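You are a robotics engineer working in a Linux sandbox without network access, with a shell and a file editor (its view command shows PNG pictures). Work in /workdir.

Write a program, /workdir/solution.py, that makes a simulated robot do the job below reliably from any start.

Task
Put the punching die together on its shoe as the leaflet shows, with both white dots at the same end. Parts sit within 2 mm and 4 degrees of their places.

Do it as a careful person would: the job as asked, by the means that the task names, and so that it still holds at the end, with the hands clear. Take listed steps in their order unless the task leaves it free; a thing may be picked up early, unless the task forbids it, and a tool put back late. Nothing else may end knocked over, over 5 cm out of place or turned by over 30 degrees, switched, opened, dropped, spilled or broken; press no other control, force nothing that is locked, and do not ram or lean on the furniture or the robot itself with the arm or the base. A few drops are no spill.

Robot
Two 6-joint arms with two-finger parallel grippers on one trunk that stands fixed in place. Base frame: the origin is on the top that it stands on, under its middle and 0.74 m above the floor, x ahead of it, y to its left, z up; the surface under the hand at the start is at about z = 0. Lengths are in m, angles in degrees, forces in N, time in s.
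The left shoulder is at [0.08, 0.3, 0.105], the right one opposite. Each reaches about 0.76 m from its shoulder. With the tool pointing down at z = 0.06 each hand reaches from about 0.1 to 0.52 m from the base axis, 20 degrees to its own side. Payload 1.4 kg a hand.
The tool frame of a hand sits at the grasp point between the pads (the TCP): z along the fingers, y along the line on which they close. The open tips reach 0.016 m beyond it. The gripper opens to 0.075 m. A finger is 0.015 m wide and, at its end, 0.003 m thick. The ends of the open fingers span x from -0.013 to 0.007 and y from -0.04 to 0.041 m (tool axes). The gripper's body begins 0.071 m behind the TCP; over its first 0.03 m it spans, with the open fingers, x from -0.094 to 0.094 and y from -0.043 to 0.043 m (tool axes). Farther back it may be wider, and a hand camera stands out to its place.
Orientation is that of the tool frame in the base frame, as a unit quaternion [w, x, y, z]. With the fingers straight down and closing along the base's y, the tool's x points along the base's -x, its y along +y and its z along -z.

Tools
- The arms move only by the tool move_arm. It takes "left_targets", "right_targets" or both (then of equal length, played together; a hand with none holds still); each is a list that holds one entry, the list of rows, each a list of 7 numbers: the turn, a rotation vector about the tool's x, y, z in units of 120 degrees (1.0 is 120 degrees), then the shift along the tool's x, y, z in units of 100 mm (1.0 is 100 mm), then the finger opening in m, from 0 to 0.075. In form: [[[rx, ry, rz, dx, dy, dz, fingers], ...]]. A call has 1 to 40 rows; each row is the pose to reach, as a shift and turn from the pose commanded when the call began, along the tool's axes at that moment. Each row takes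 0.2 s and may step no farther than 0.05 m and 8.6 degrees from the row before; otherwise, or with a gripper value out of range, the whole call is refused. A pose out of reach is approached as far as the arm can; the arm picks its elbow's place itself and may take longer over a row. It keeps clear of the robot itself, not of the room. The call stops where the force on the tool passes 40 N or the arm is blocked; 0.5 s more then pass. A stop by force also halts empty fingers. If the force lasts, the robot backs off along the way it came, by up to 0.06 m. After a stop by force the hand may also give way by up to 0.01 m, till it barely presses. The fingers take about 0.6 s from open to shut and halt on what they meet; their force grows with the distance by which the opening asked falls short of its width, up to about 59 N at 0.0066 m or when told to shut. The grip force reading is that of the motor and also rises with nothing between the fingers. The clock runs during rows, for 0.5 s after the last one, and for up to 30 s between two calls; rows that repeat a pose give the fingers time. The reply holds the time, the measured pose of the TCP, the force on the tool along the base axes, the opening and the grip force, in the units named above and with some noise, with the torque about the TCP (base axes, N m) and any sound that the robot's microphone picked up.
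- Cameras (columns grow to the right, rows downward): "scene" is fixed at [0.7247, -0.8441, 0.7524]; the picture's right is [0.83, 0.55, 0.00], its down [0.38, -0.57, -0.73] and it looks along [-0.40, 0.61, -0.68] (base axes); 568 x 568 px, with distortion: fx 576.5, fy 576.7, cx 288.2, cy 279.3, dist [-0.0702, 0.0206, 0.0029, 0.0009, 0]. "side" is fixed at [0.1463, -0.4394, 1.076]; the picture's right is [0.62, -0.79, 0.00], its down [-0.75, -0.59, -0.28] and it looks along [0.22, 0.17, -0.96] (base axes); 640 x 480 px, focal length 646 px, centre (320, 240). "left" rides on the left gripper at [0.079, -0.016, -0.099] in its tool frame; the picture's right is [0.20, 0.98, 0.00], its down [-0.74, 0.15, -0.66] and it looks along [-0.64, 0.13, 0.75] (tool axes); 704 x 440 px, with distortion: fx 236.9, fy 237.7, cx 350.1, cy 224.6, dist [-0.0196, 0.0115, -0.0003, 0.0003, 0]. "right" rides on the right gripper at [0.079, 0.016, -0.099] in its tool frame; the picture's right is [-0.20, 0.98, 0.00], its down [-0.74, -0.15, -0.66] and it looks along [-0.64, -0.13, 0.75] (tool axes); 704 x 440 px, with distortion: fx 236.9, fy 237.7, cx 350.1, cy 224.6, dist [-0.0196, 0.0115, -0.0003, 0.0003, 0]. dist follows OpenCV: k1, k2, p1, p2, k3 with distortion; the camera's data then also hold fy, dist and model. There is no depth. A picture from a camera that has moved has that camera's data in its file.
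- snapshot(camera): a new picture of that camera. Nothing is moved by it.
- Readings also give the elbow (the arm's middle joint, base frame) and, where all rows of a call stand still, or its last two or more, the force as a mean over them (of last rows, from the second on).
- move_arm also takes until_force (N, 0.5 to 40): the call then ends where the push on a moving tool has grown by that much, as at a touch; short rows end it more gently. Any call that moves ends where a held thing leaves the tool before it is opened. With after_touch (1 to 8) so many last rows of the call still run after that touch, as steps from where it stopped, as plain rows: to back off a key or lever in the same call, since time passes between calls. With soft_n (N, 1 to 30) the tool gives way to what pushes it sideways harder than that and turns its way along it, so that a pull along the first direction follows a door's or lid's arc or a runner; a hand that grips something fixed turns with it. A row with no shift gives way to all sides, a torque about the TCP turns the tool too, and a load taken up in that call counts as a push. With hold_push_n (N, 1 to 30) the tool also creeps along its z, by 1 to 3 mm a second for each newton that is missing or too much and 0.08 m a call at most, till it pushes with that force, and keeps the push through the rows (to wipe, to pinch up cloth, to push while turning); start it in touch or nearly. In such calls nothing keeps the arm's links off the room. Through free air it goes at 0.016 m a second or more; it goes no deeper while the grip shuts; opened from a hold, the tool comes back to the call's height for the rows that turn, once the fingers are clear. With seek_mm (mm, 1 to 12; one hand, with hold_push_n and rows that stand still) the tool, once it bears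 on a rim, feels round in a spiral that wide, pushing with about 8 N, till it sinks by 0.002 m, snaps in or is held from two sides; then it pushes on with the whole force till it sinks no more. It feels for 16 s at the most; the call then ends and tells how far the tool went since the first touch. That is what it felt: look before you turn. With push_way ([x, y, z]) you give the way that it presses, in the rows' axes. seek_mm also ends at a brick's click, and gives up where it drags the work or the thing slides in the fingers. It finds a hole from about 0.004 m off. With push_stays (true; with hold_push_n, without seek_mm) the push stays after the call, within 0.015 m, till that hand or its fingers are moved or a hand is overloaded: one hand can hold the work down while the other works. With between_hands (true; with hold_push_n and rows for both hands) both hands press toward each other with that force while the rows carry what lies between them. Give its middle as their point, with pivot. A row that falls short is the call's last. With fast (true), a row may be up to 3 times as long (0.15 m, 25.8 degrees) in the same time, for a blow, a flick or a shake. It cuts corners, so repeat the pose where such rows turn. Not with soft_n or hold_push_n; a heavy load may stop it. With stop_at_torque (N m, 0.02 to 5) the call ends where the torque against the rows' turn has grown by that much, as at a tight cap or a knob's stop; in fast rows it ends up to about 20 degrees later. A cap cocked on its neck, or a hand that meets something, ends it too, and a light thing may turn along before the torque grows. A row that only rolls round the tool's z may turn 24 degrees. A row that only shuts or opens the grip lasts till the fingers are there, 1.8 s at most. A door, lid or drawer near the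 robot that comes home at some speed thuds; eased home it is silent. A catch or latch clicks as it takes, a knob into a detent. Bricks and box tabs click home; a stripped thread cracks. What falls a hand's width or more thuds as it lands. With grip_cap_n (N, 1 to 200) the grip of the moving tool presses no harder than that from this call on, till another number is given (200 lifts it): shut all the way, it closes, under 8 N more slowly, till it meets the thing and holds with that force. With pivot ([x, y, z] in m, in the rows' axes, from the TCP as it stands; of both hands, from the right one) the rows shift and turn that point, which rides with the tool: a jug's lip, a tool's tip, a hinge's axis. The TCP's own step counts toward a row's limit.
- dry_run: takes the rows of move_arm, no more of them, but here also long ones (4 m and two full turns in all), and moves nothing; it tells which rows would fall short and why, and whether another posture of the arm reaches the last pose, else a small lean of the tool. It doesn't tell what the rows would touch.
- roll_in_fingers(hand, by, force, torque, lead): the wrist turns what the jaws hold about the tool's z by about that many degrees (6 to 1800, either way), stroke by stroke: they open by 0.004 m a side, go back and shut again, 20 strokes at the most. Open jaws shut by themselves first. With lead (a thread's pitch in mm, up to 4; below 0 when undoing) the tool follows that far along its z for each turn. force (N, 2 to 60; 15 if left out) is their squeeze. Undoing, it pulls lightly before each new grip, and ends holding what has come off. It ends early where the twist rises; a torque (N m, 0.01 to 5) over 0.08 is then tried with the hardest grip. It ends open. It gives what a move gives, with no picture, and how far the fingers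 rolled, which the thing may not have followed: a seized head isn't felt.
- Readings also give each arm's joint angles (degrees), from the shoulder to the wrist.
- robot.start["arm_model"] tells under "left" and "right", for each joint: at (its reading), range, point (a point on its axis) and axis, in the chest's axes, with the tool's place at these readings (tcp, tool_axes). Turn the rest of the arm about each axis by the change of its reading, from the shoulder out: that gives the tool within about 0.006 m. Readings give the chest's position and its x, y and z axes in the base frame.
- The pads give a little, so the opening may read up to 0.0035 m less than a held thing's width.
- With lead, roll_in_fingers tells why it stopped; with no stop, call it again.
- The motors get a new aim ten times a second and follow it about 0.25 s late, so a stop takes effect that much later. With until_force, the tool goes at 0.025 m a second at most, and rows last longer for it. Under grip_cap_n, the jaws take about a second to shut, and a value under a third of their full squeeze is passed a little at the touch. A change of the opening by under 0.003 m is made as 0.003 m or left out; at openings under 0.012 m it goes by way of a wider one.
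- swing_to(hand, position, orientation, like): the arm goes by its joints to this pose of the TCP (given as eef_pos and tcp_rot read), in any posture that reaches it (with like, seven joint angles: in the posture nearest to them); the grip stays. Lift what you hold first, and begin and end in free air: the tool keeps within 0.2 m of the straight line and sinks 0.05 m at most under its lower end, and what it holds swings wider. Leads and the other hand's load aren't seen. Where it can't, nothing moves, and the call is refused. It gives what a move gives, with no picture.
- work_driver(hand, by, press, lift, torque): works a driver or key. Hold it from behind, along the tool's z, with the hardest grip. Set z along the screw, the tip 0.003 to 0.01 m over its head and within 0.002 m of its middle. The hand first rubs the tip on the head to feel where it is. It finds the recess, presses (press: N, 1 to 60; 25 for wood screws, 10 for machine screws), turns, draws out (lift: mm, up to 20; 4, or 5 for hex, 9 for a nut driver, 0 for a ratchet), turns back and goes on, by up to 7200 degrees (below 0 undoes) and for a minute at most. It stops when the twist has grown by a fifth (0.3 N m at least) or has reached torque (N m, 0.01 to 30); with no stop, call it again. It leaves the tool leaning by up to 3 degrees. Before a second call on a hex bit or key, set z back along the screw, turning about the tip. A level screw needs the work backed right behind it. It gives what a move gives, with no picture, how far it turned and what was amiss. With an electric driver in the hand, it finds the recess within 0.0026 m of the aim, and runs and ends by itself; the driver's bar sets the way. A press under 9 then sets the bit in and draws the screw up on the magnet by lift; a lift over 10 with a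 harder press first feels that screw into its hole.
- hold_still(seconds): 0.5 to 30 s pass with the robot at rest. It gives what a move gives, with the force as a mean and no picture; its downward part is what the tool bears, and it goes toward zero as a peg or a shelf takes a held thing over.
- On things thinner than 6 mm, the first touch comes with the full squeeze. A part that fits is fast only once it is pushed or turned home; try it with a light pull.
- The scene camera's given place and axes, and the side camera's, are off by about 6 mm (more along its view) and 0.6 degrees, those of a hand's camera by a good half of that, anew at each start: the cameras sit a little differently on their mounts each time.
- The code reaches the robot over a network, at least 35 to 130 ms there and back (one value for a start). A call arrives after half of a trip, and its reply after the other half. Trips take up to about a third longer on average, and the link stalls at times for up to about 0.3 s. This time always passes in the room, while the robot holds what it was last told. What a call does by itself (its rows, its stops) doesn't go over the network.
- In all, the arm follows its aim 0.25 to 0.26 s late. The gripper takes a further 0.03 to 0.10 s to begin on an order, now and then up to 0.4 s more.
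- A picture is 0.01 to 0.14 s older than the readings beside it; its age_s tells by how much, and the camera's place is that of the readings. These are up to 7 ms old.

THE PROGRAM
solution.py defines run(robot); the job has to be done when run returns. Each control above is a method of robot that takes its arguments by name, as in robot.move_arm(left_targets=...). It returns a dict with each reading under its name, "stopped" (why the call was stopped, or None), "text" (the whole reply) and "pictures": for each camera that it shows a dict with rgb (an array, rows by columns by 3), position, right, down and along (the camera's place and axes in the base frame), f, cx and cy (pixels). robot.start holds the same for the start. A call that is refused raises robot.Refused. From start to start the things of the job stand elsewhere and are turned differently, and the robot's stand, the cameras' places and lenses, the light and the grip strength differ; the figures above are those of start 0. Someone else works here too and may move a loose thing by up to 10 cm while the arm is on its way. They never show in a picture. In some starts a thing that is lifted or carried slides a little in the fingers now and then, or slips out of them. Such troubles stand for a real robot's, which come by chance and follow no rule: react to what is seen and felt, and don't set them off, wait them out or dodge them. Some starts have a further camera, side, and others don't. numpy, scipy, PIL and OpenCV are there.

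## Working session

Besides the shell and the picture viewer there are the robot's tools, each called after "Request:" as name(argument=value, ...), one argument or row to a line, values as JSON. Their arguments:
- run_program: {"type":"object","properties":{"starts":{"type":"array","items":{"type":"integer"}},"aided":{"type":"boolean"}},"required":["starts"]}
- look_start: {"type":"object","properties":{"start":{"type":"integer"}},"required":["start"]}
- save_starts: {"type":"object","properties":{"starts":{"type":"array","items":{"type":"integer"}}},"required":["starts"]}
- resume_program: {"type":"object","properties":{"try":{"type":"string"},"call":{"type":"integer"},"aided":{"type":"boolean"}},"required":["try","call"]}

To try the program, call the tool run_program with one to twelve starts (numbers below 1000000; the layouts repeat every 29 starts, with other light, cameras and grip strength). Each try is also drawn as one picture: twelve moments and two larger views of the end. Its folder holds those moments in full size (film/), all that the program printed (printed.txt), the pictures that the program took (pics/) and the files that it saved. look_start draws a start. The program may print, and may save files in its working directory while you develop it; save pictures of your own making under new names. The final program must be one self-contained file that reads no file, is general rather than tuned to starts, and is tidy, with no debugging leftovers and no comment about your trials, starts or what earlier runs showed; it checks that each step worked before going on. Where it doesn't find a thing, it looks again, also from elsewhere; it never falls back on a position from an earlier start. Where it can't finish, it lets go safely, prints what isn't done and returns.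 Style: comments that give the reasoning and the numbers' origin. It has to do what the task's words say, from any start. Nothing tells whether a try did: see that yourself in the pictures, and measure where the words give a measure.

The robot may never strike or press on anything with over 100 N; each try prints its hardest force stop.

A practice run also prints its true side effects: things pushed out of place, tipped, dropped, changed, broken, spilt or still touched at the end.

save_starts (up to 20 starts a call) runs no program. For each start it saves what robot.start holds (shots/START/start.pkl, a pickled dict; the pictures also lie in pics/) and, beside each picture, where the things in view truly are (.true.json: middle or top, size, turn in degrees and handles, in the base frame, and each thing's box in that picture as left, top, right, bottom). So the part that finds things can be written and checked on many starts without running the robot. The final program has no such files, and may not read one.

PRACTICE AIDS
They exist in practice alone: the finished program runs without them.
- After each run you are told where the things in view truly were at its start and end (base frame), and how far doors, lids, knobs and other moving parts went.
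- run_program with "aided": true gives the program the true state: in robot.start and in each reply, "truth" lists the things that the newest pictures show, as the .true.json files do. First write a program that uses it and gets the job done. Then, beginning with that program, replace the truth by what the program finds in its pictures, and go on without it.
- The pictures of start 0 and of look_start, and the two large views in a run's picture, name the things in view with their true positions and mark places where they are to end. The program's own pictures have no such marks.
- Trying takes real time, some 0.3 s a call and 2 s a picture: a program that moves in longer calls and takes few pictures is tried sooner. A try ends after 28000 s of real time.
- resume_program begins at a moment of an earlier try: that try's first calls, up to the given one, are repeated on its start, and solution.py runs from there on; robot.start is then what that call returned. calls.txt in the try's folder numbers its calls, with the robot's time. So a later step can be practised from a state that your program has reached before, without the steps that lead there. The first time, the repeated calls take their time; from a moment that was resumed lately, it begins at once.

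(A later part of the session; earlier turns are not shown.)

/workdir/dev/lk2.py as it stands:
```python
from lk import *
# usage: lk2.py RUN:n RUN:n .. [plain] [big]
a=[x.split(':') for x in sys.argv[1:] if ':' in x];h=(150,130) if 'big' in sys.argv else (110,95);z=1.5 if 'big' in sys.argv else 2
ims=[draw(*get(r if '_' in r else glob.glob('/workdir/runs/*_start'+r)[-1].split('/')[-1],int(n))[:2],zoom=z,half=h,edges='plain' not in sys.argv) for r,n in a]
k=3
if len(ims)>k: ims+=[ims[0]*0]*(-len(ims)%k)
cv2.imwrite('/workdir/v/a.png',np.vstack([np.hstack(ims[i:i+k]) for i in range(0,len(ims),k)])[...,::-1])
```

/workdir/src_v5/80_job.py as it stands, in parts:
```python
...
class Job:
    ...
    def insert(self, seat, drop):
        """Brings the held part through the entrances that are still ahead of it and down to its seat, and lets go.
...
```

```bash
cd /workdir && sed -n '104,108p;124,127p' runs/025_start362/calls.txt; grep -E "^(107|126) STOPPED" runs/025_start362/trace.txt | cut -c1-600; python3 - <<'E'
import cv2,numpy as np
a=[cv2.imread('runs/025_start362/film/%s.png'%n) for n in('06_188s','07_269s')]
print(a[0].shape)
cv2.imwrite('v/a.png',np.hstack([cv2.resize(x[90:340,0:260],None,fx=2.4,fy=2.4,interpolation=cv2.INTER_CUBIC) for x in a]))
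E
sed -n 1,114p src/30_parts.py
```

```text
104 214.1 s move_arm
105 215.7 s move_arm
106 217.1 s move_arm
107 218.0 s move_arm
108 218.1 s snapshot
124 275.2 s move_arm
125 276.6 s move_arm
126 277.5 s move_arm
127 277.6 s snapshot
107 STOPPED stopped in row 1 (left hand): the force on the tool passed its limit at 40 N (the readings are from after the stop); the commanded pose is now the measured one | time_s: 218.0
126 STOPPED stopped in row 1 (left hand): the force on the tool passed its limit at 40 N (the readings are from after the stop); the commanded pose is now the measured one | time_s: 277.5
(400, 640, 3)
# ---------------------------------------------------------------------------
# The parts. Sizes are as measured in close pictures. A part's frame lies in
# the middle of its foot; on the plates x runs away from the white dot.
# ---------------------------------------------------------------------------

class Kind:
    """A shape: solids, and rims (diameter, z, x, y) of the bores and dots on top of them.

    The weight (N) is that of so much steel, or as the wrist's sag under it tells.
    """

    def __init__(self, name, solids, rims=(), weight=0.5):
        self.name, self.solids, self.weight = name, solids, weight
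        self.rims = [circle(d / 2 * MM, *np.multiply(place, MM)) for d, *place in rims]
        self.points = np.vstack([solid.points for solid in solids])
        self.height = self.points[:, 2].max()
        self.radius = norm(self.points[:, :2]).max()
        self.size = norm(self.points).max()
        self.round = all(isinstance(solid, Cylinder) for solid in solids)
        self.squat = self.round and self.height < 3 * self.radius  # tilted by 30 degrees, it falls back on its foot
        self.slender = self.round and not self.squat

    @property
    def lying(self):
        """A round part's pose when it has fallen over along x; a punch lies on its tip and its head."""
        head, shank = self.solids[0], self.solids[-1]
        slope = np.arctan2(head.r - shank.r, head.z0)
        return shift(-self.height / 2, 0, shank.r * np.cos(slope)) @ spin(1, np.pi / 2 - slope)


def rod(diameter, z0, z1, bevel=0.0):
    return Cylinder(diameter * MM, z0 * MM, z1 * MM, bevel * MM)


def slab(length, width, thickness):
    return Box(length * MM, width * MM, 0, thickness * MM)


SHOE = Kind("shoe", [slab(196, 90, 24)],
            [(16.2, 24, -74, 0), (16.2, 24, 74, 0), (22.2, 24, -25, 0), (28.2, 24, 25, 0), (8, 24, -50, -28.6)])
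STRIPPER = Kind("stripper plate", [slab(180, 36, 11)],
                [(16.5, 11, -74, 0), (16.5, 11, 74, 0), (21, 11, -25, 0), (27, 11, 25, 0), (8, 11, -50, -11)], 4.8)
TOP_PLATE = Kind("top plate", [slab(184, 44, 18), rod(20, 18, 45.5)], [(16.7, 18, -74, 0), (16.7, 18, 74, 0)], 3.7)
PILLAR = Kind("pillar", [Shaft(15.9 * MM, 112 * MM)], weight=1.7)
COLLAR = Kind("collar", [rod(28, 0, 14, 0.8)], [(17, 13.5)])
SMALL_BUTTON = Kind("small button", [rod(21.8, 0, 28, 1)], [(8.6, 27)])
LARGE_BUTTON = Kind("large button", [rod(27.6, 0, 28, 1)], [(13.7, 27)])
RED_SPRING = Kind("red spring", [rod(20, 0, 28, 0.5)], [(9.8, 28)])
YELLOW_SPRING = Kind("yellow spring", [rod(26, 0, 28, 0.5)], [(14.7, 28)])
SMALL_PUNCH = Kind("small punch", [rod(18, 36, 46), rod(8, 0, 36)])
LARGE_PUNCH = Kind("large punch", [rod(24, 36, 46), rod(13, 0, 36)])
RACK = Kind("rack", [slab(222, 48, 25)], [(17, 25, -85, 0), (17, 25, -28.3, 0), (9.5, 25, 28.3, 0), (14.5, 25, 85, 0)])
# The leaflet leans back by 30 degrees on an easel; its face looks along -y.
LEAFLET_FACE = np.array([(-210, -96, 0), (210, -96, 0), (210, 54, 265), (-210, 54, 265)]) * MM
LEAFLET = Kind("leaflet", [Solid(np.vstack([LEAFLET_FACE, LEAFLET_FACE + [0, MM, 0]]))])
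EASEL = Kind("easel", [Solid(np.vstack([LEAFLET_FACE, LEAFLET_FACE[:2] * [1, -1, 1]]))])
DOTS = {SHOE: SHOE.rims[-1].mean(0), STRIPPER: STRIPPER.rims[-1].mean(0)}


class Thing:
    def __init__(self, kind, pose):
        self.kind, self.pose = kind, pose
        self.doubted = 0  # how often it has been looked for and found where it was thought to be

    @property
    def middle(self):
        return apply(self.pose, self.kind.height / 2 * UP)

    @property
    def fallen(self):
        return lean_of(self.pose) > 45 * DEG

    @property
    def ground(self):
        """A level frame on the bench under its middle."""
        return shift(self.middle * [1, 1, 0])

    @property
    def directed(self):
        """Whether it matters how it is turned on the bench."""
        return self.fallen or not self.kind.round

    def distance(self, points):
        local = apply(inverse(self.pose), points)
        return np.min([solid.distance(local) for solid in self.kind.solids], 0)

    def hides(self, eye, points, grow):
        back = inverse(self.pose)
        eye, points = apply(back, eye), apply(back, points)
        return np.any([solid.hides(eye, points, grow) for solid in self.kind.solids], 0)


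# ---------------------------------------------------------------------------
# The gripper, in its tool frame, as measured in pictures of it (mm).
# ---------------------------------------------------------------------------

OPEN = 0.075
# A finger's corners: x, distance outward from its pad, z.
FINGER = np.array([(7, 0, 16), (7, 3, 16), (-3, 0, 16), (-3, 3, 16), (7, 8, -8), (-26, 0, -8), (7, 26, -48),
                   (-62, 0, -50), (-62, 26, -50), (7, 0, -68), (7, 26, -68), (-62, 0, -68), (-62, 26, -68)]) * MM
FINGERTIP = np.array([6, 1.5, 15.5]) * MM
GRIPPER_BODY = Box(0.086, 0.09, -0.115, -0.062, x=-0.044)


def on_both_fingers(points, opening):
    points = np.atleast_2d(points) + [0, opening / 2, 0]
    return points, points * [1, -1, 1]


@functools.lru_cache(maxsize=None)
def gripper_shape(opening):
    return Kind("gripper", [GRIPPER_BODY] + [Solid(corners) for corners in on_both_fingers(FINGER, opening)])
```

View /workdir/v/a.png

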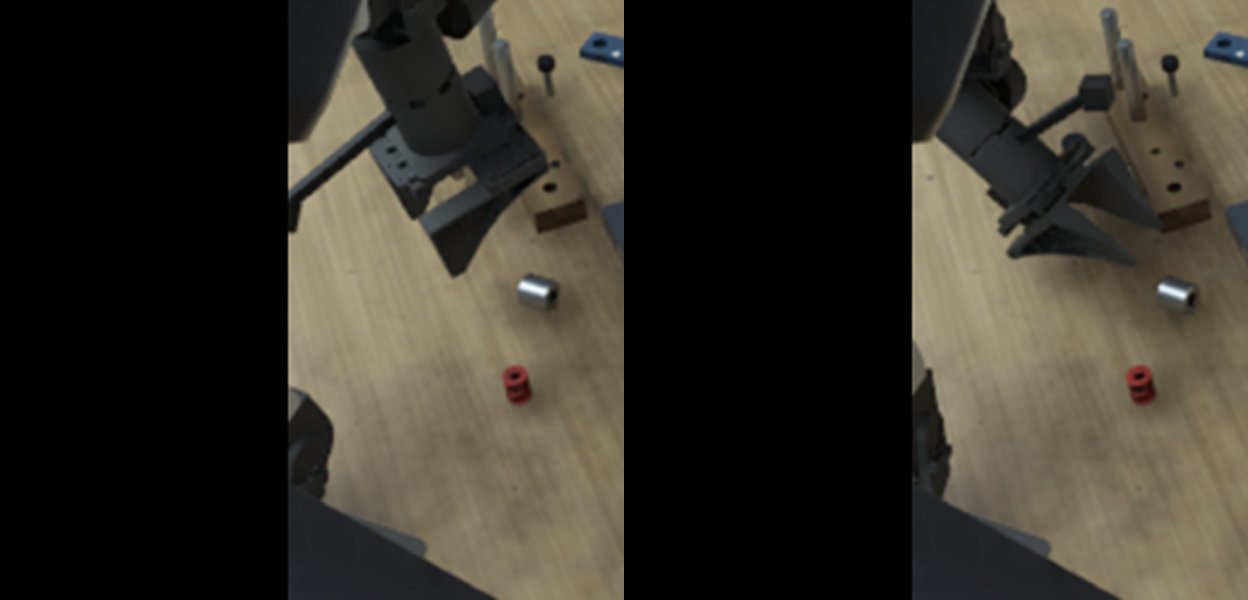

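```bash
cd /workdir
grep -E "proud|earlier" runs/025_start355/trace.txt | tail -9 | cut -c1-100; python3 - <<'E'
import cv2,glob,numpy as np,sys
sys.path.insert(0,'dev')
f=sorted(glob.glob('runs/025_start355/look*.pkl'))[-1];print(f)
E
python3 dev/lk2.py 355:$(ls runs/025_start355/look*.pkl | tail -1 | grep -o '[0-9]*.pkl' | cut -d. -f1) 376:137 376:185 big
```

```text
317   fit earlier red spring sup 0.93 n 27 x [-0.2 0.1 0.0] [0.0 0.0 -0.0] -0.01 doubt [0.69 0.87 0.
350   note proud -0.4 lean 0.2 support 0.68
350   fit earlier red spring sup 0.88 n 31 x [0.2 -0.3 0.0] [0.2 0.2 0.0] -0.03 doubt [0.90 0.78 0.0
350   fit earlier yellow spring sup 0.83 n 88 x [0.5 0.2 0.0] [-0.0 0.2 -0.1] -0.12 doubt [0.74 0.51
389   note proud -0.4 lean 0.3 support 0.73
389   fit earlier red spring sup 0.84 n 29 x [0.1 -0.3 -0.0] [-0.1 0.2 0.0] -0.07 doubt [0.86 0.83 0
389   fit earlier yellow spring sup 0.76 n 32 x [0.2 -0.6 -0.0] [-0.6 -0.2 -0.0] 0.01 doubt [0.94 0.
389   fit earlier small punch sup 0.70 n 43 x [-0.1 -0.1 -0.0] [-0.1 0.1 -0.0] -0.11 doubt [0.73 0.7
413   note proud 0.2 lean 1.2 support 0.75
runs/025_start355/look413.pkl
```

View /workdir/v/a.png

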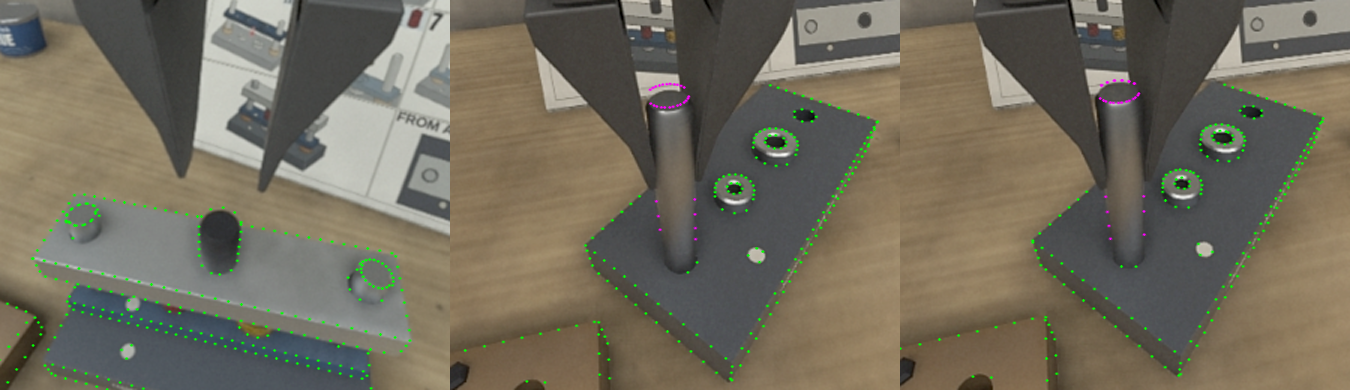

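```bash
cd /workdir && cat src/65_find.py | sed -n 1,224p; cat dev/sv.py
```

```text
# ---------------------------------------------------------------------------
# Finding things. The pictures are laid over each other at the height of a
# kind's top, where only that kind is sharp. Patches of its colour and size
# are then tried against the pictures' edges.
# ---------------------------------------------------------------------------

# Tints beside the wood, with their spreads, as read off the parts' tops in many pictures.
STEEL = (-0.1, -0.13, -0.23), (0.45, 0.05, 0.08)
BLACK = (-1.05, -0.15, -0.30), (0.3, 0.05, 0.08)
TINTS = {
    LEAFLET: ((0.3, -0.15, -0.25), (0.3, 0.05, 0.08)),
    SHOE: ((-0.58, -0.19, -0.33), (0.25, 0.04, 0.07)),
    STRIPPER: ((-0.38, -0.36, -0.48), (0.3, 0.08, 0.1)),
    TOP_PLATE: ((0.15, -0.14, -0.24), (0.35, 0.05, 0.07)),
    PILLAR: STEEL, SMALL_BUTTON: STEEL, LARGE_BUTTON: STEEL, SMALL_PUNCH: BLACK, LARGE_PUNCH: BLACK,
    COLLAR: ((-0.5, 0.17, 0.36), (0.35, 0.07, 0.16)),
    RED_SPRING: ((-0.4, 0.55, -0.13), (0.35, 0.2, 0.15)),
    YELLOW_SPRING: ((-0.1, 0.06, 0.65), (0.35, 0.06, 0.25)),
}
PILLAR_IN_RACK = 4 * MM  # the rack's holes end this far over the bench
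SURE = 0.2  # the least score of a find: its edge support times the root of its colour share; real parts reach 0.35 to 0.7


def clear_views(pictures, thing, others, count):
    """The pictures that show the thing's top largest."""
    marks = np.vstack([thing.middle, apply(thing.pose, thing.kind.points[::1 + len(thing.kind.points) // 8])])
    worth = []
    for picture in pictures:
        seen = picture.inside(picture.project(marks), 6) & ~picture.gripper.hides(picture.eye, marks, 2 * MM)
        for other in others:
            if other is not thing and other.kind.size > 0.1:
                seen &= ~other.hides(picture.eye, marks, -3 * MM)
        worth.append(seen.mean() ** 2 * abs(picture.eye[2] - thing.middle[2]) / norm(thing.middle - picture.eye) ** 3)
    return [pictures[i] for i in np.argsort(worth)[::-1][:count] if worth[i] > 0.1 * max(worth)]


def score_of(fit, colour):
    """A few edge points may fit by chance; a small part in two pictures shows about 90."""
    return fit.support * np.sqrt(colour) * min(fit.count / 70, 1)


def dot_contrast(thing, pictures):
    """How much lighter the white dot's place is than the same place at the other end."""
    places = apply(thing.pose, DOTS[thing.kind] * np.array([[1, 1, 1], [-1, -1, 1]]))
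    levels = []
    for picture in pictures:
        pixels = picture.project(places)
        seen = picture.inside(pixels, 2) & ~picture.gripper.hides(picture.eye, places, 2 * MM)
        levels.append(np.where(seen, picture.sample(picture.tints_beside_wood(), pixels[None])[0, :, 0], np.nan))
    plain = TINTS[thing.kind][0][0]
    here, there = (np.median(seen[seen == seen]) if (seen == seen).any() else None for seen in np.reshape(levels, (-1, 2)).T)
    if here is None or there is None:  # a dot is lighter than its plate by 0.8 or so
        return 0.0 if here is there else here - plain - 0.4 if there is None else plain + 0.4 - there
    return here - there


class Sweep:
    CELL, COARSE = 2 * MM, 5

    def __init__(self, pictures, low, high):
        self.pictures, self.low = pictures, np.array(low, float)
        counts = np.ceil((np.array(high) - self.low) / (self.CELL * self.COARSE)).astype(int)
        self.shape = tuple(counts * self.COARSE)
        self.knots = self.spot(np.moveaxis(np.indices(counts), 0, -1) * self.COARSE + (self.COARSE - 1) / 2)
        self.tints = [picture.tints_beside_wood() for picture in pictures]
        self.clear = [picture.clear_of_gripper().astype(np.float32) for picture in pictures]

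    def spot(self, cells):
        return self.low + np.asarray(cells) * self.CELL

    def views(self, images, z):
        """Each image as it falls on the level z, and how much its picture can tell there."""
        knots = np.dstack([self.knots, np.full(self.knots.shape[:2], z)])
        for picture, image, clear in zip(self.pictures, images, self.clear):
            pixels = picture.project(knots)
            if picture.eye[2] > z + 0.01 and picture.inside(pixels).any():
                size = (picture.eye[2] - z) / norm(knots - picture.eye) ** 3
                pixels, size = (cv2.resize(a.astype(np.float32), self.shape[::-1]) for a in (pixels, size ** 1.5))
                yield picture.sample(image, pixels), size * (picture.sample(clear, pixels) > 0.99)

    def share(self, tint, z):
        """For each cell of the level z, the share of the pictures that show that tint there."""
        mean, spread = np.float32(tint)
        alike = [np.exp(-0.25 * (((image - mean) / spread) ** 2 @ np.ones(3, np.float32))) for image in self.tints]
        total, weights = np.zeros((2,) + self.shape, np.float32)
        for view, weight in self.views(alike, z):
            total += view * weight
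            weights += weight
        return total / (weights + 0.3)

    def seen_against_wood(self, levels):
        """For each level, the cells that some picture shows in front of bare wood: they are empty."""
        woods = [cv2.erode(picture.wood(), np.ones((3, 3))) for picture in self.pictures]
        return [np.any([(view > 0.99) & (weight > 0.3) for view, weight in self.views(woods, z)], 0) for z in levels]

    @staticmethod
    def peaks(score, count, apart):
        score = score.copy()
        for _ in range(count):
            cell = np.unravel_index(score.argmax(), score.shape)
            if score[cell] < 0.1:
                return
            yield cell
            cv2.circle(score, (int(cell[1]), int(cell[0])), int(apart), 0, -1)

    def round_guesses(self, kind, foot, free):
        radius = norm(np.moveaxis(np.indices((25, 25)), 0, -1) - 12) * self.CELL
        bore = norm(kind.rims[0][0, :2]) if kind.rims else -1
        top = (radius > bore) & (radius < kind.radius - 0.5 * MM)
        around = (radius > kind.radius + 3 * MM) & (radius < kind.radius + 9 * MM)
        score = cv2.filter2D(self.share(TINTS[kind], foot + kind.height), -1, top / top.sum() - around / around.sum()) * free
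        return [(standing(*self.spot(cell), z=foot), score[cell]) for cell in self.peaks(score, 5, 8)]

    def flat_guesses(self, layers, free, turn):
        """layers: (share, low corner, high corner, width of a border that lacks the tint), in the kind's frame."""
        offsets = (np.moveaxis(np.indices((125, 125)), 0, -1) - 62) * 2 * self.CELL
        yaws = np.arange(0, turn, 5 * DEG)
        scores = np.zeros((len(yaws),) + free[::2, ::2].shape, np.float32)
        for share, low, high, border in layers:
            share = cv2.blur(share, (3, 3))[::2, ::2]
            for score, yaw in zip(scores, yaws):
                local = offsets @ spin(2, yaw)[:2, :2]
                outside = np.maximum(low - local, local - high).max(-1)
                on, beside = outside < 0, (outside > 2 * MM) & (outside < border)
                score += cv2.filter2D(share, -1, on / on.sum() - beside / beside.sum()) / len(layers)
        best = scores.max(0) * free[::2, ::2]
        return [(standing(*self.spot(np.multiply(cell, 2)), yaws[scores[:, cell[0], cell[1]].argmax()]), best[cell])
                for cell in self.peaks(best, 3, 6)]

    def free(self, kind, others, floor):
        """The cells in which a thing could rest at that height: clear of the others, and over one if off the bench."""
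        cells = self.spot(np.moveaxis(np.indices(self.shape)[:, ::2, ::2], 0, -1))
        over, under = (np.dstack([cells, np.full(cells.shape[:2], floor + z * MM)]) for z in (5, -3))
        free = np.full(cells.shape[:2], True) if floor < 0.01 else np.any([other.distance(under) < 0 for other in others], 0)
        for other in others:
            if {kind, other.kind} != {PILLAR, RACK}:
                free &= other.distance(over) > 4 * MM
        return cv2.resize(free.astype(np.float32), self.shape[::-1], interpolation=cv2.INTER_NEAREST)

    def guesses(self, kind, others, floor):
        free = self.free(kind, others, floor)
        if kind.round:
            return self.round_guesses(kind, floor, free)
        if kind is RACK:
            # It hardly differs from the bench in colour, but the pillars stand in its first two holes.
            pillars = [other.pose[:2, 3] for other in others if other.kind is PILLAR]
            first = RACK.rims[0].mean(0)[0]
            return [(standing(*a, np.arctan2(*(b - a)[::-1])) @ shift(-first), 0.5) for a, b in itertools.permutations(pillars, 2)]
        if kind is LEAFLET:
            # A level cut through the sloping sheet is a strip, and the higher the farther back.
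            front, back = LEAFLET_FACE[0], LEAFLET_FACE[2]
            cuts = [front + (back - front) * z / back[2] for z in (0.0, 0.07, 0.14)]
            return self.flat_guesses([(self.share(TINTS[kind], z), np.array([-0.21, y]), np.array([0.21, y + 0.025]), 0.025)
                                      for _, y, z in cuts], free, 2 * np.pi)
        plate = kind.solids[0]
        layer = self.share(TINTS[kind], floor + plate.high[2]), plate.low[:2], plate.high[:2], 0.014
        return [(shift(floor * UP) @ pose, score) for pose, score in self.flat_guesses([layer], free, np.pi)]

    def standing_things(self, kind, others, floor):
        """Things of that kind which the pictures may show upright at that height, each with its score."""
        for pose, colour in self.guesses(kind, others, floor):
            thing = Thing(kind, pose)
            views = clear_views(self.pictures, thing, others, 5)
            reaches = (10, 6, 4, 2.5) if kind is LEAFLET else (5, 3, 1.5)
            fit = Fit([thing], views, spread_of(4 if kind.round else 8, yaw_deg=0 if kind.round else 3), others, reaches=reaches)
            thing.pose = fit.move @ thing.pose
            if kind in DOTS:
                if dot_contrast(thing, views[:3]) < 0:
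                    thing.pose = thing.pose @ spin(2, np.pi)
                fit = Fit([thing], views, spread_of(3, yaw_deg=2), others, reaches=(3, 1.5))
                thing.pose = fit.move @ thing.pose
            yield score_of(fit, colour), thing

    def lying_things(self, kind, others, floor):
        """Likewise for a round part that has fallen over. Its colour (a punch's: its head's) tells the way it lies only if it is long."""
        head = kind.solids[0]
        corner = np.array([max((head.z1 - head.z0) / 2, 0.8 * head.r), 0.8 * head.r])
        lying = shift(-apply(kind.lying, head.centre)[0]) @ kind.lying
        layer = self.share(TINTS[kind], floor + head.r), -corner, corner, 0.014
        for pose, colour in self.flat_guesses([layer], self.free(None, others, floor), np.pi):
            pose = shift(floor * UP) @ pose
            thing = Thing(kind, pose @ lying)
            views = clear_views(self.pictures, thing, others, 4)
            if views:
                turns = np.array([-4, 0, 4] if kind is PILLAR else range(0, 360, 20)) * DEG
                thing.pose = best_fit(thing, pose @ spin(2, turns) @ lying, views[0], spread_of(5, yaw_deg=6), others, pose, search=8)[1]
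                # It may rest on something, which takes a fit in height and slope as well.
                fits = [Fit([thing], views, spread, others, shift(thing.middle), reaches=(7, 4, 2.5, 1.5))
                        for spread in (spread_of(3, 0, 4), spread_of(4, 4, 4, 5))]
                fit = fits[int(fits[1].support > fits[0].support + 0.08)]
                thing.pose = fit.move @ thing.pose
                yield score_of(fit, colour), thing

    def find(self, kinds, others):
        """One upright thing for each entry of kinds, as far as they are found. Large ones first: they hide small ones."""
        things = []
        large = [[kind] * kinds.count(kind) for kind in (LEAFLET, SHOE, STRIPPER, TOP_PLATE, PILLAR, RACK)]
        for group in large + [[kind for kind in kinds if kind.round and kind is not PILLAR]]:
            found = [one for kind in dict.fromkeys(group)
                     for one in self.standing_things(kind, others + things, PILLAR_IN_RACK * (kind is PILLAR))]
            for score, thing in sorted(found, key=lambda one: -one[0]):
                taken = any(other.kind.round and norm(other.pose[:2, 3] - thing.pose[:2, 3]) < 0.018 for other in others + things)
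                # The leaflet's print breaks up its colour, but nothing else is like it.
                if score > SURE / (2 if thing.kind is LEAFLET else 1) and thing.kind in group and not (taken and thing.kind.round):
                    group.remove(thing.kind)
                    things.append(thing)
                    if thing.kind is LEAFLET:
                        others = others + [Thing(EASEL, thing.pose)]
        return things

    def anyhow(self, kind, others):
        """All things of a kind that the pictures may show: upright or fallen, on the bench or on something flat."""
        floors = [0.0] + [PILLAR_IN_RACK] * (kind is PILLAR)
        floors += [other.pose[2, 3] + other.kind.solids[0].high[2] for other in others
                   if other.kind in (SHOE, RACK, STRIPPER, TOP_PLATE) and kind is not SHOE]
        for floor in floors:
            if self.free(kind, others, floor).any():
                found = list(self.standing_things(kind, others, floor))
                if kind.round and floor != PILLAR_IN_RACK:
                    found += self.lying_things(kind, others, floor)
                for score, thing in found:
                    core = apply(thing.pose, np.array([solid.centre for solid in kind.solids]))
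                    if all(other.distance(core).min() > 2 * MM for other in others):
                        yield score, thing
import sys,pickle,glob,time,re;sys.path[:0]=['/workdir','/workdir/dev']
from S import *
import S
from tr import truth
np.set_printoptions(precision=2,suppress=True,linewidth=200)
def load(d,cal=True):
    class R: pass
    R.start,log=pickle.load(open(d+'/survey.pkl','rb'));arms={h:Arm(R,h) for h in SIDE}
    P=[Picture(arms[h],p) for h,p in log]
    C=Calibration(arms.values())
    if cal:
        for p in P: C.add(p,.08)
        for a in arms.values():
            mine=[p for p in P if p.arm is a];C.tips+=[(mine[0],)+t for t in fingertip_pixels(mine)]
        C.solve((20,10,5,2,1,.6,.6,.6))
    return arms,P,C
def cached(d):
    arms,P,C=load(d,False);e,T=pickle.load(open(d+'/cal2.pkl','rb'))
    for a,x in zip(arms.values(),e): a.errors=x
    for p,t in zip(P,T): p.pose=t
    return arms,P
DIRS=sorted(f[:-11] for f in glob.glob('/workdir/runs/*/survey.pkl'))
def lay(d): return int(d.split('start')[-1])%29
if __name__=='__main__':
    U=np.r_[[DEG]*12,[MM]*3,[DEG]*3,[MM]*3]
    for d in sys.argv[1:] or DIRS:
        t=time.time();arms,P,C=load(d)
        print(d[-8:],'t',round(time.time()-t,1),'links',len(C.links),sum(map(len,C.links)),'cross',sum(P[int(l[0,0])].arm is not P[int(l[0,1])].arm for l in C.links),'miss',C.miss.round(2),'tips',C.tip_misses(np.r_[tuple(a.errors for a in arms.values())]).round(1),'own',(np.array([p.own for p in P])/U[9:15]).std(0))
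        for a in arms.values(): print('  ',a.hand[0],(a.errors/U).round(1))
        pickle.dump(([a.errors for a in arms.values()],[p.pose for p in P]),open(d+'/cal2.pkl','wb'))
KINDS={'die shoe':SHOE,'guide pillar':PILLAR,'spacer collar':COLLAR,'small die button':SMALL_BUTTON,'large die button':LARGE_BUTTON,'red die spring':RED_SPRING,'yellow die spring':YELLOW_SPRING,'small punch':SMALL_PUNCH,'large punch':LARGE_PUNCH,'stripper plate':STRIPPER,'top plate':TOP_PLATE}
def true_things(l):
    return [Thing(KINDS[t['name']],standing(*t['centre'][:2],t['yaw']*DEG,t['foot_top_z'][0])) for t in truth(l) if t['name'] in KINDS]
```

```bash
cd /workdir && cat src/60_fit.py; sed -n 1,90p src/20_solids.py; cat dev/ed.py dev/p1.py
```

```text
# ---------------------------------------------------------------------------
# Measuring a thing's pose by laying its model's edges on those in pictures.
# ---------------------------------------------------------------------------

LIGHT = ((np.arange(256) / 255) ** GAMMA).astype(np.float32)
# Brightness and two colour differences; these count extra, since the wood's grain hardly shows in them.
CHANNELS = np.array([[0.33, 0.34, 0.33], [1.2, -1.2, 0], [0, 1, -1]], np.float32).T
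EDGE_STEP = 2.0  # pixels between the points at which an edge is looked for
FAINT_EDGE = 3.0  # grey levels per pixel: about the strongest of the wood's grain


def spaced_along(starts, ends, step):
    """Evenly spaced points on a chain of straight pieces, with their directions."""
    lengths = norm(ends - starts)
    before = np.r_[0, np.cumsum(lengths)]
    at = np.arange(step / 2, before[-1], step)
    piece = np.searchsorted(before, at) - 1
    along = unit(ends - starts)[piece]
    return starts[piece] + along * (at - before[piece])[:, None], along


def visible_edges(thing, picture, others):
    """Points and directions of the thing's edges that nothing known hides from the picture."""
    eye = apply(inverse(thing.pose), picture.eye)
    pixel = norm(eye - [0, 0, thing.kind.height / 2]) / picture.focal[0]
    step = max(EDGE_STEP * pixel, thing.kind.radius / 30)
    chains = [solid.edges(eye) for solid in thing.kind.solids]
    chains += [(rim, np.roll(rim, -1, 0)) for rim in thing.kind.rims if eye[2] > rim[0, 2]]
    pieces = [spaced_along(*chain, step) for chain in chains]
    owner = np.concatenate([np.full(len(piece[0]), i) for i, piece in enumerate(pieces)])
    points, along = map(np.vstack, zip(*pieces))
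    seen = np.ones(len(points), bool)
    for i, solid in enumerate(thing.kind.solids):
        seen &= (owner == i) | ~solid.hides(eye, points, -0.1 * MM - 1.2 * MM * (owner.max() >= len(thing.kind.solids)))
    points, along = apply(thing.pose, points[seen]), along[seen] @ thing.pose[:3, :3].T
    seen = picture.inside(picture.project(points), 6)
    # An edge within a pixel or two of something in front of it cannot be told from that thing's.
    seen &= ~picture.gripper.hides(picture.eye, points, 0.8 * MM)
    nearer = points + unit(picture.eye - points) * 3 * pixel
    for other in others:
        offset = other.pose[:3, 3] - picture.eye
        aside = norm(np.cross(offset, unit(thing.pose[:3, 3] - picture.eye)))
        if other is not thing and aside < other.kind.size + thing.kind.size:
            seen &= ~other.hides(picture.eye, nearer, pixel)
    for shoe in (other for other in others if other.kind is SHOE and thing.kind is PILLAR):
        # A hole behind a pillar's faint foot would be taken for it, and so would its own shadow.
        rays = points - picture.eye
        behind = points + rays * (SHOE.height - points[:, 2:]) / np.minimum(rays[:, 2:], -MM)
        holes = apply(shoe.pose, np.mean(SHOE.rims[:2], 1))
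        seen &= (cdist(behind, holes).min(1) > 11 * MM) & (shoe.distance(points) > 10 * MM)
    return points[seen], along[seen]


def edge_frames(picture, points, along):
    pixels = picture.project(points)
    way = unit(picture.project(points + along * 1e-4) - pixels)
    return pixels, way, way[:, ::-1] * [1, -1]


def nearest_edges(picture, points, along, reach):
    """For each point the picture's edge beside it: pixel, normal and strength.

    Blur acts on the light itself, so the edge is placed in linear light and not in grey levels.
    """
    pixels, way, normal = edge_frames(picture, points, along)
    offsets = np.arange(-reach - 2, reach + 2.01, 0.5)
    grid = (pixels[:, None, None] + normal[:, None, None] * offsets[:, None, None]
            + way[:, None, None] * np.array([-1, 0, 1])[:, None])
    light = picture.sample(cv2.LUT(picture.rgb, LIGHT), grid.reshape(len(points), -1, 2))
    light = light.reshape(len(points), -1, 3, 3).mean(2)
    grey_per_light = 255 / GAMMA * (light.mean(1, keepdims=True) + 0.003) ** (1 / GAMMA - 1)
    slope = norm(gaussian_filter1d((light * grey_per_light) @ CHANNELS, 1.2, axis=1, order=1)) * 2
    peak = np.zeros(slope.shape, bool)
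    peak[:, 4:-4] = (slope[:, 4:-4] >= slope[:, 3:-5]) & (slope[:, 4:-4] > slope[:, 5:-3])
    best = np.clip(np.argmax(slope * peak * np.exp(-(offsets / reach) ** 2), 1), 1, len(offsets) - 2)
    before, top, after = (slope[np.arange(len(points)), best + i] for i in (-1, 0, 1))
    found = offsets[best] + np.clip(0.25 * (before - after) / np.minimum(before - 2 * top + after, -1e-6), -0.5, 0.5)
    return pixels + normal * found[:, None], normal, top * peak[np.arange(len(points)), best]


def agreement(picture, pixels, way):
    """For each set of pixels, how nearly the picture's slopes run across edges that lie that way."""
    smooth = cv2.GaussianBlur(picture.rgb.astype(np.float32) @ CHANNELS, (0, 0), 0.8)
    by_x, by_y = (picture.sample(cv2.Sobel(smooth, -1, *order, scale=1 / 8), pixels) for order in ((1, 0), (0, 1)))
    cosine, sine = way.astype(np.float32).T[..., None]
    across, lengthwise = norm(by_x * sine - by_y * cosine), norm(by_x * cosine + by_y * sine)
    return ((across - lengthwise) / (across + lengthwise + 5)).mean(1)


def best_shift(picture, points, along, reach):
    """The shift in whole pixels at which the edges agree best with the picture."""
    pixels, way, _ = edge_frames(picture, *(a[::1 + len(points) // 150] for a in (points, along)))
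    shifts = np.array(list(itertools.product(range(-reach, reach + 1), repeat=2)))
    return shifts[agreement(picture, pixels + shifts[:, None], way).argmax()]


def best_move(thing, moves, picture, others):
    """The thing's pose after that one of many small moves with which its edges agree best with the picture."""
    points, along = visible_edges(thing, picture, others)
    if not len(points):
        return thing.pose
    points, along = (a[::1 + len(points) // 150] for a in (points, along))
    return moves[agreement(picture, picture.project(apply(moves, points)), edge_frames(picture, points, along)[1]).argmax()] @ thing.pose


class Fit:
    """Moves things as one rigid body until their edges lie on those in the pictures.

    spread tells how far the body may be off: turns, then shifts, in the axes of the anchor.
    With search (pixels) the first picture is searched that far before the fine steps.
    With an earlier picture of a held thing, only the change since then counts: the camera rides
    on the gripper, so whatever misleads the fit in both pictures drops out.
    Afterwards: move (to be applied to the poses), support (the share of the visible edges
    that the pictures bear out), count (of edge points) and doubt (what is left of spread).
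    """

    def __init__(self, things, pictures, spread, others=(), anchor=None, search=0, reaches=(4, 2.5, 1.5), earlier=None):
        self.anchor = things[0].pose if anchor is None else anchor
        self.spread = np.r_[np.maximum(spread, 1e-6), 0.2]  # the last: outlines seem up to 0.2 pixels wider or narrower
        self.x, self.doubt = np.zeros(7), self.spread
        self.support, self.count = 0.0, 0
        for stage, reach in enumerate((search,) * (search > 0) + tuple(reaches)):
            moved = [Thing(thing.kind, self.move @ thing.pose) for thing in things]
            around = moved + [other for other in others if other not in things]
            views = []
            for picture in pictures:
                points, along = map(np.vstack, zip(*(visible_edges(thing, picture, around) for thing in moved)))
                if len(points) < 6:
                    continue
                if search and not stage:
                    pixels, _, normal = edge_frames(picture, points, along)
                    found = pixels + best_shift(picture, points, along, reach), normal, np.full(len(points), 20.0)
                    views = [(picture, apply(inverse(self.move), points), *found, np.zeros(len(points)))]
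                    break
                found = nearest_edges(picture, points, along, reach)
                if earlier:
                    back = earlier.pose @ inverse(self.move @ picture.pose)
                    pixels, _, strength = nearest_edges(earlier, apply(back, points), along @ back[:3, :3].T, reach)
                    found = found[0] - pixels + earlier.project(apply(back, points)), found[1], np.minimum(found[2], strength)
                middle = picture.project(moved[0].middle)
                outward = np.sign(((found[0] - middle) * found[1]).sum(1))
                views.append((picture, apply(inverse(self.move), points), *found, outward))
            if not views:
                self.support, self.count = 0.0, 0
                return
            self.settle(views, max(reach / 4, 0.35))

    @property
    def evidence(self):
        """The number of edge points borne out, beyond those that chance would give."""
        return (self.support - 0.15) * self.count

    @property
    def move(self):
        return self.move_by(self.x)

    def move_by(self, x):
        return self.anchor @ twist(x[:6]) @ inverse(self.anchor)

    def misses(self, views, x):
        move = self.move_by(x)
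        return np.concatenate([((picture.project(apply(move, points)) - pixels) * normal).sum(1) + outward * x[6]
                               for picture, points, pixels, normal, _, outward in views])

    def settle(self, views, tolerance):
        strength = np.concatenate([view[4] for view in views])
        trust = strength ** 2 / (strength ** 2 + (2 * FAINT_EDGE) ** 2)
        misses = self.misses(views, self.x)
        slopes = np.array([self.misses(views, self.x + nudge) - misses for nudge in np.eye(7) * 1e-6]).T * 1e6
        for _ in range(4):
            # Neighbouring points err alike, so each counts as if it were good to 0.7 pixels only.
            weight = trust / (1 + (misses / tolerance) ** 2) / 0.7 ** 2
            matrix = slopes.T @ (slopes * weight[:, None]) + np.diag(self.spread ** -2)
            step = -np.linalg.solve(matrix, slopes.T @ (weight * misses) + self.x / self.spread ** 2)
            self.x, misses = self.x + step, misses + slopes @ step
        self.doubt = np.sqrt(np.diag(np.linalg.inv(matrix)))
        self.support, self.count = np.mean(trust / (1 + (misses / 0.8) ** 4)), len(misses)


def best_fit(thing, poses, picture, spread, others, anchor=None, **how):
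    """Fits the thing from each of these poses; gives the best support and the pose that goes with it."""
    others = [other for other in others if other is not thing]
    fits = [Fit([Thing(thing.kind, pose)], [picture], spread, others, anchor, **how) for pose in poses]
    best = int(np.argmax([fit.support for fit in fits]))
    trace("fit", f"best {best} of {len(fits)}", thing, fits[best])
    return fits[best].support, fits[best].move @ poses[best]


def spread_of(shift_mm, height_mm=0.0, yaw_deg=0.0, lean_deg=0.0):
    return np.r_[lean_deg * DEG, lean_deg * DEG, yaw_deg * DEG, shift_mm * MM, shift_mm * MM, height_mm * MM]


# ---------------------------------------------------------------------------
# Solids: convex bodies that give edges to look for, hide other edges and
# have to be kept clear of.
# ---------------------------------------------------------------------------

class Solid:
    def __init__(self, points, planes=None):
        self.points = np.array(points, float)
        if planes is None:
            planes = np.unique(ConvexHull(self.points).equations.round(6), axis=0)
        self.planes = planes
        self.centre = (self.points.min(0) + self.points.max(0)) / 2
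        self.radius = norm(self.points - self.centre).max()

    def distance(self, points):
        """Signed distance; beside an edge or corner it errs on the short side."""
        return (points @ self.planes[:, :3].T + self.planes[:, 3]).max(-1)

    def hides(self, eye, points, grow):
        """Whether the body, grown by that much, lies between the eye and each point."""
        start = eye @ self.planes[:, :3].T + self.planes[:, 3] - grow
        rate = (points - eye) @ self.planes[:, :3].T
        t = -start / np.where(abs(rate) < 1e-12, 1e-12, rate)
        enter = np.where(rate < 0, t, 0).max(1)
        leave = np.where(rate < 0, 1, t).min(1)
        return enter < np.minimum(leave, 1)

    def edges(self, eye):
        """The outline as seen from the eye: start and end points of its pieces."""
        ahead = unit(self.centre - eye)
        across = unit(np.cross(ahead, np.eye(3)[np.argmin(abs(ahead))]))
        rays = self.points - eye
        flat = rays @ np.array([across, np.cross(ahead, across)]).T / np.maximum(rays @ ahead, 1e-3)[:, None]
        ring = self.points[cv2.convexHull(flat.astype(np.float32), returnPoints=False)[:, 0]]
        return ring, np.roll(ring, -1, 0)


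class Box(Solid):
    def __init__(self, length, width, z0, z1, x=0.0):
        self.low, self.high = np.array([x - length / 2, -width / 2, z0]), np.array([x + length / 2, width / 2, z1])
        super().__init__(list(itertools.product(*zip(self.low, self.high))))

    def distance(self, points):
        out = np.maximum(self.low - points, points - self.high)
        return norm(np.maximum(out, 0)) + np.minimum(out.max(-1), 0)

    def edges(self, eye):
        """Every edge that borders a face turned to the eye."""
        facing = np.where(self.points == self.low, eye < self.low, eye > self.high)
        pairs = [(i, i | bit) for axis, bit in enumerate((4, 2, 1)) for i in range(8)
                 if not i & bit and np.delete(facing[i], axis).any()]
        return self.points[[i for i, _ in pairs]], self.points[[j for _, j in pairs]]


def circle(radius, z, x=0.0, y=0.0, count=48):
    a = np.arange(count) * 2 * np.pi / count
    return np.c_[x + radius * np.cos(a), y + radius * np.sin(a), np.full(count, z)]


class Cylinder(Solid):
    def __init__(self, diameter, z0, z1, bevel=0.0):
        self.r, self.z0, self.z1 = diameter / 2, z0, z1
        profile = [(self.r - bevel, z0), (self.r, z0 + bevel), (self.r, z1 - bevel), (self.r - bevel, z1)]
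        sides = np.c_[circle(1, 0, count=16), np.full(16, -self.r)]
        super().__init__(np.vstack([circle(r, z) for r, z in dict.fromkeys(profile)]),
                         np.vstack([sides, [0, 0, 1, -z1], [0, 0, -1, z0]]))

    def distance(self, points):
        side = norm(points[..., :2]) - self.r
        end = np.maximum(self.z0 - points[..., 2], points[..., 2] - self.z1)
        return np.hypot(np.maximum(side, 0), np.maximum(end, 0)) + np.minimum(np.maximum(side, end), 0)


class Shaft(Cylinder):
    """A long polished cylinder with ends bevelled by a millimetre."""

    def __init__(self, diameter, length):
        super().__init__(diameter, 0, length, MM)

    def edges(self, eye):
        """Its sides and foot mirror what is round them and are faint. So a quarter of each side will do, and its top counts twice."""
        starts, ends = super().edges(eye)
        side = norm(ends - starts) > self.r
        dashes = starts[side] + (ends - starts)[side] * (np.arange(12)[:, None] + [0.375, 0.625]).T[..., None, None] / 12
        rim = circle(self.r - MM, self.z1)
        top, near = ~side & (starts[:, 2] > self.z1 / 2), (rim[:, :2] @ eye[:2] > 0) & (eye[2] > self.z1)
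        return [np.vstack([outline[~side], dash.reshape(-1, 3), outline[top], face[near], face[near]])
                for outline, dash, face in zip((starts, ends), dashes, (rim, np.roll(rim, -1, 0)))]


def sub(f,a,b):
    f='/workdir/'+f;s=open(f).read();assert s.count(a)==1,(f,s.count(a),a);open(f,'w').write(s.replace(a,b))
def between(f,a,b,new):
    f='/workdir/'+f;s=open(f).read();assert s.count(a)==1,(f,s.count(a),a);i=s.index(a);j=s.index(b,i+1) if b else len(s);open(f,'w').write(s[:i]+new+s[j:])
from sv import *
def bench_for(l):
    class R: start=pickle.load(open('/workdir/shots/0/start.pkl','rb'))
    arms=[Arm(R,h) for h in SIDE]
    for a in arms: a.q=FOLDED.copy();a.errors[:]=0
    B=Bench(arms);B.things=true_things(l)
    L=[t for t in truth(l) if t['name']=='leaflet'] or [dict(centre=[.598,.22],yaw=-93)]
    lp=standing(*L[0]['centre'][:2],L[0]['yaw']*DEG)
    pl=sorted([t.pose for t in B.things if t.kind is PILLAR],key=lambda T:T[:3,3]@T[:3,0]);B.things.append(Thing(RACK,pl[0]@shift(.085,0,-.004)))
    n=B.things[-1].pose[:3,1];B.fixed+=[Thing(EASEL,lp),Thing(WALL,spin(2,yaw_of(B.things[-1].pose))@shift(0,max(*apply(lp,EASEL.points)@n,*(arm_base(h)@n+.3 for h in SIDE))))]
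    class SW: low=np.array([-.1,-.75]);CELL=.002;shape=(500,750)
    B.sweep=SW;c=np.ones(SW.shape,np.uint8)
    for t in truth(l):
        if 'tin' in t['name'] or 'carton' in t['name']:
            pts=apply(standing(*t['centre'][:2],t['yaw']*DEG),np.array([[1,1,0],[1,-1,0],[-1,-1,0],[-1,1,0]])*t['size']/2)[:,:2];cv2.fillConvexPoly(c,((pts-SW.low)/.002).astype(np.int32)[:,::-1],0)
    B.to_clutter=cv2.distanceTransform(c,cv2.DIST_L2,3)*.002
    return B
if __name__=='__main__':
  for l in map(int,sys.argv[1:]) if sys.argv[1:] else range(29):
    B=bench_for(l);shoe=[t for t in B.things if t.kind is SHOE];done=[];o='';t0=time.time()
    if not shoe: print(l,'no shoe');continue
    for st in STEPS:
        seat=Seat(shoe[0],*st);c=[t for t in B.things if t.kind is st[0] and t not in done];nm=''.join(w[0] for w in st[0].name.split()).upper()
        if not c: o+=f' {nm}?';continue
        t=c[0];o+=' '+nm+':'
        for k in range(4):
            p=B.plan(t,seat)
            if not np.isfinite(p.cost):
                p=B.plan_drag(t)
                if np.isfinite(p.cost):
                    T=t.pose@p.taken;sk=np.arcsin(-p.taken[0,1]*np.sign(p.taken[1,1]))*(not t.kind.round);pad=apply(T,PAD);o+='drag(%s c%.1f pitch%.0f roll%.0f skew%.0f x%.0f mv%s %.0f)'%(p.arm.hand[0],p.cost,np.arccos(-T[2,2])/DEG,np.arcsin(T[2,1])/DEG,sk/DEG,apply(p.taken,PAD)[0]/MM,((p.moves[-1]@t.pose-t.pose)[:2,3]/MM).round(),untwist(p.moves[-1])[2]/DEG);t.pose=shift(-3*MM*UP)@p.moves[-1]@shift(pad)@spin(2,sk)@shift(-pad)@t.pose;continue
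            if not np.isfinite(p.cost): o+='FAIL(r%.3f)'%min(norm(t.pose[:2,3]-arm_base(h)[:2]) for h in SIDE);break
            o+=p.arm.hand[0]+'%d'%round(PITCHES[p.index[1]]/DEG)
            if p.spot is None: o+='+%d'%round(p.drop/MM) if p.drop else '';break
            t.pose=p.spot;o+='>'
        t.pose=seat.pose;done.append(t)
    print(l,'%.0fs'%(time.time()-t0),o,flush=True)
```

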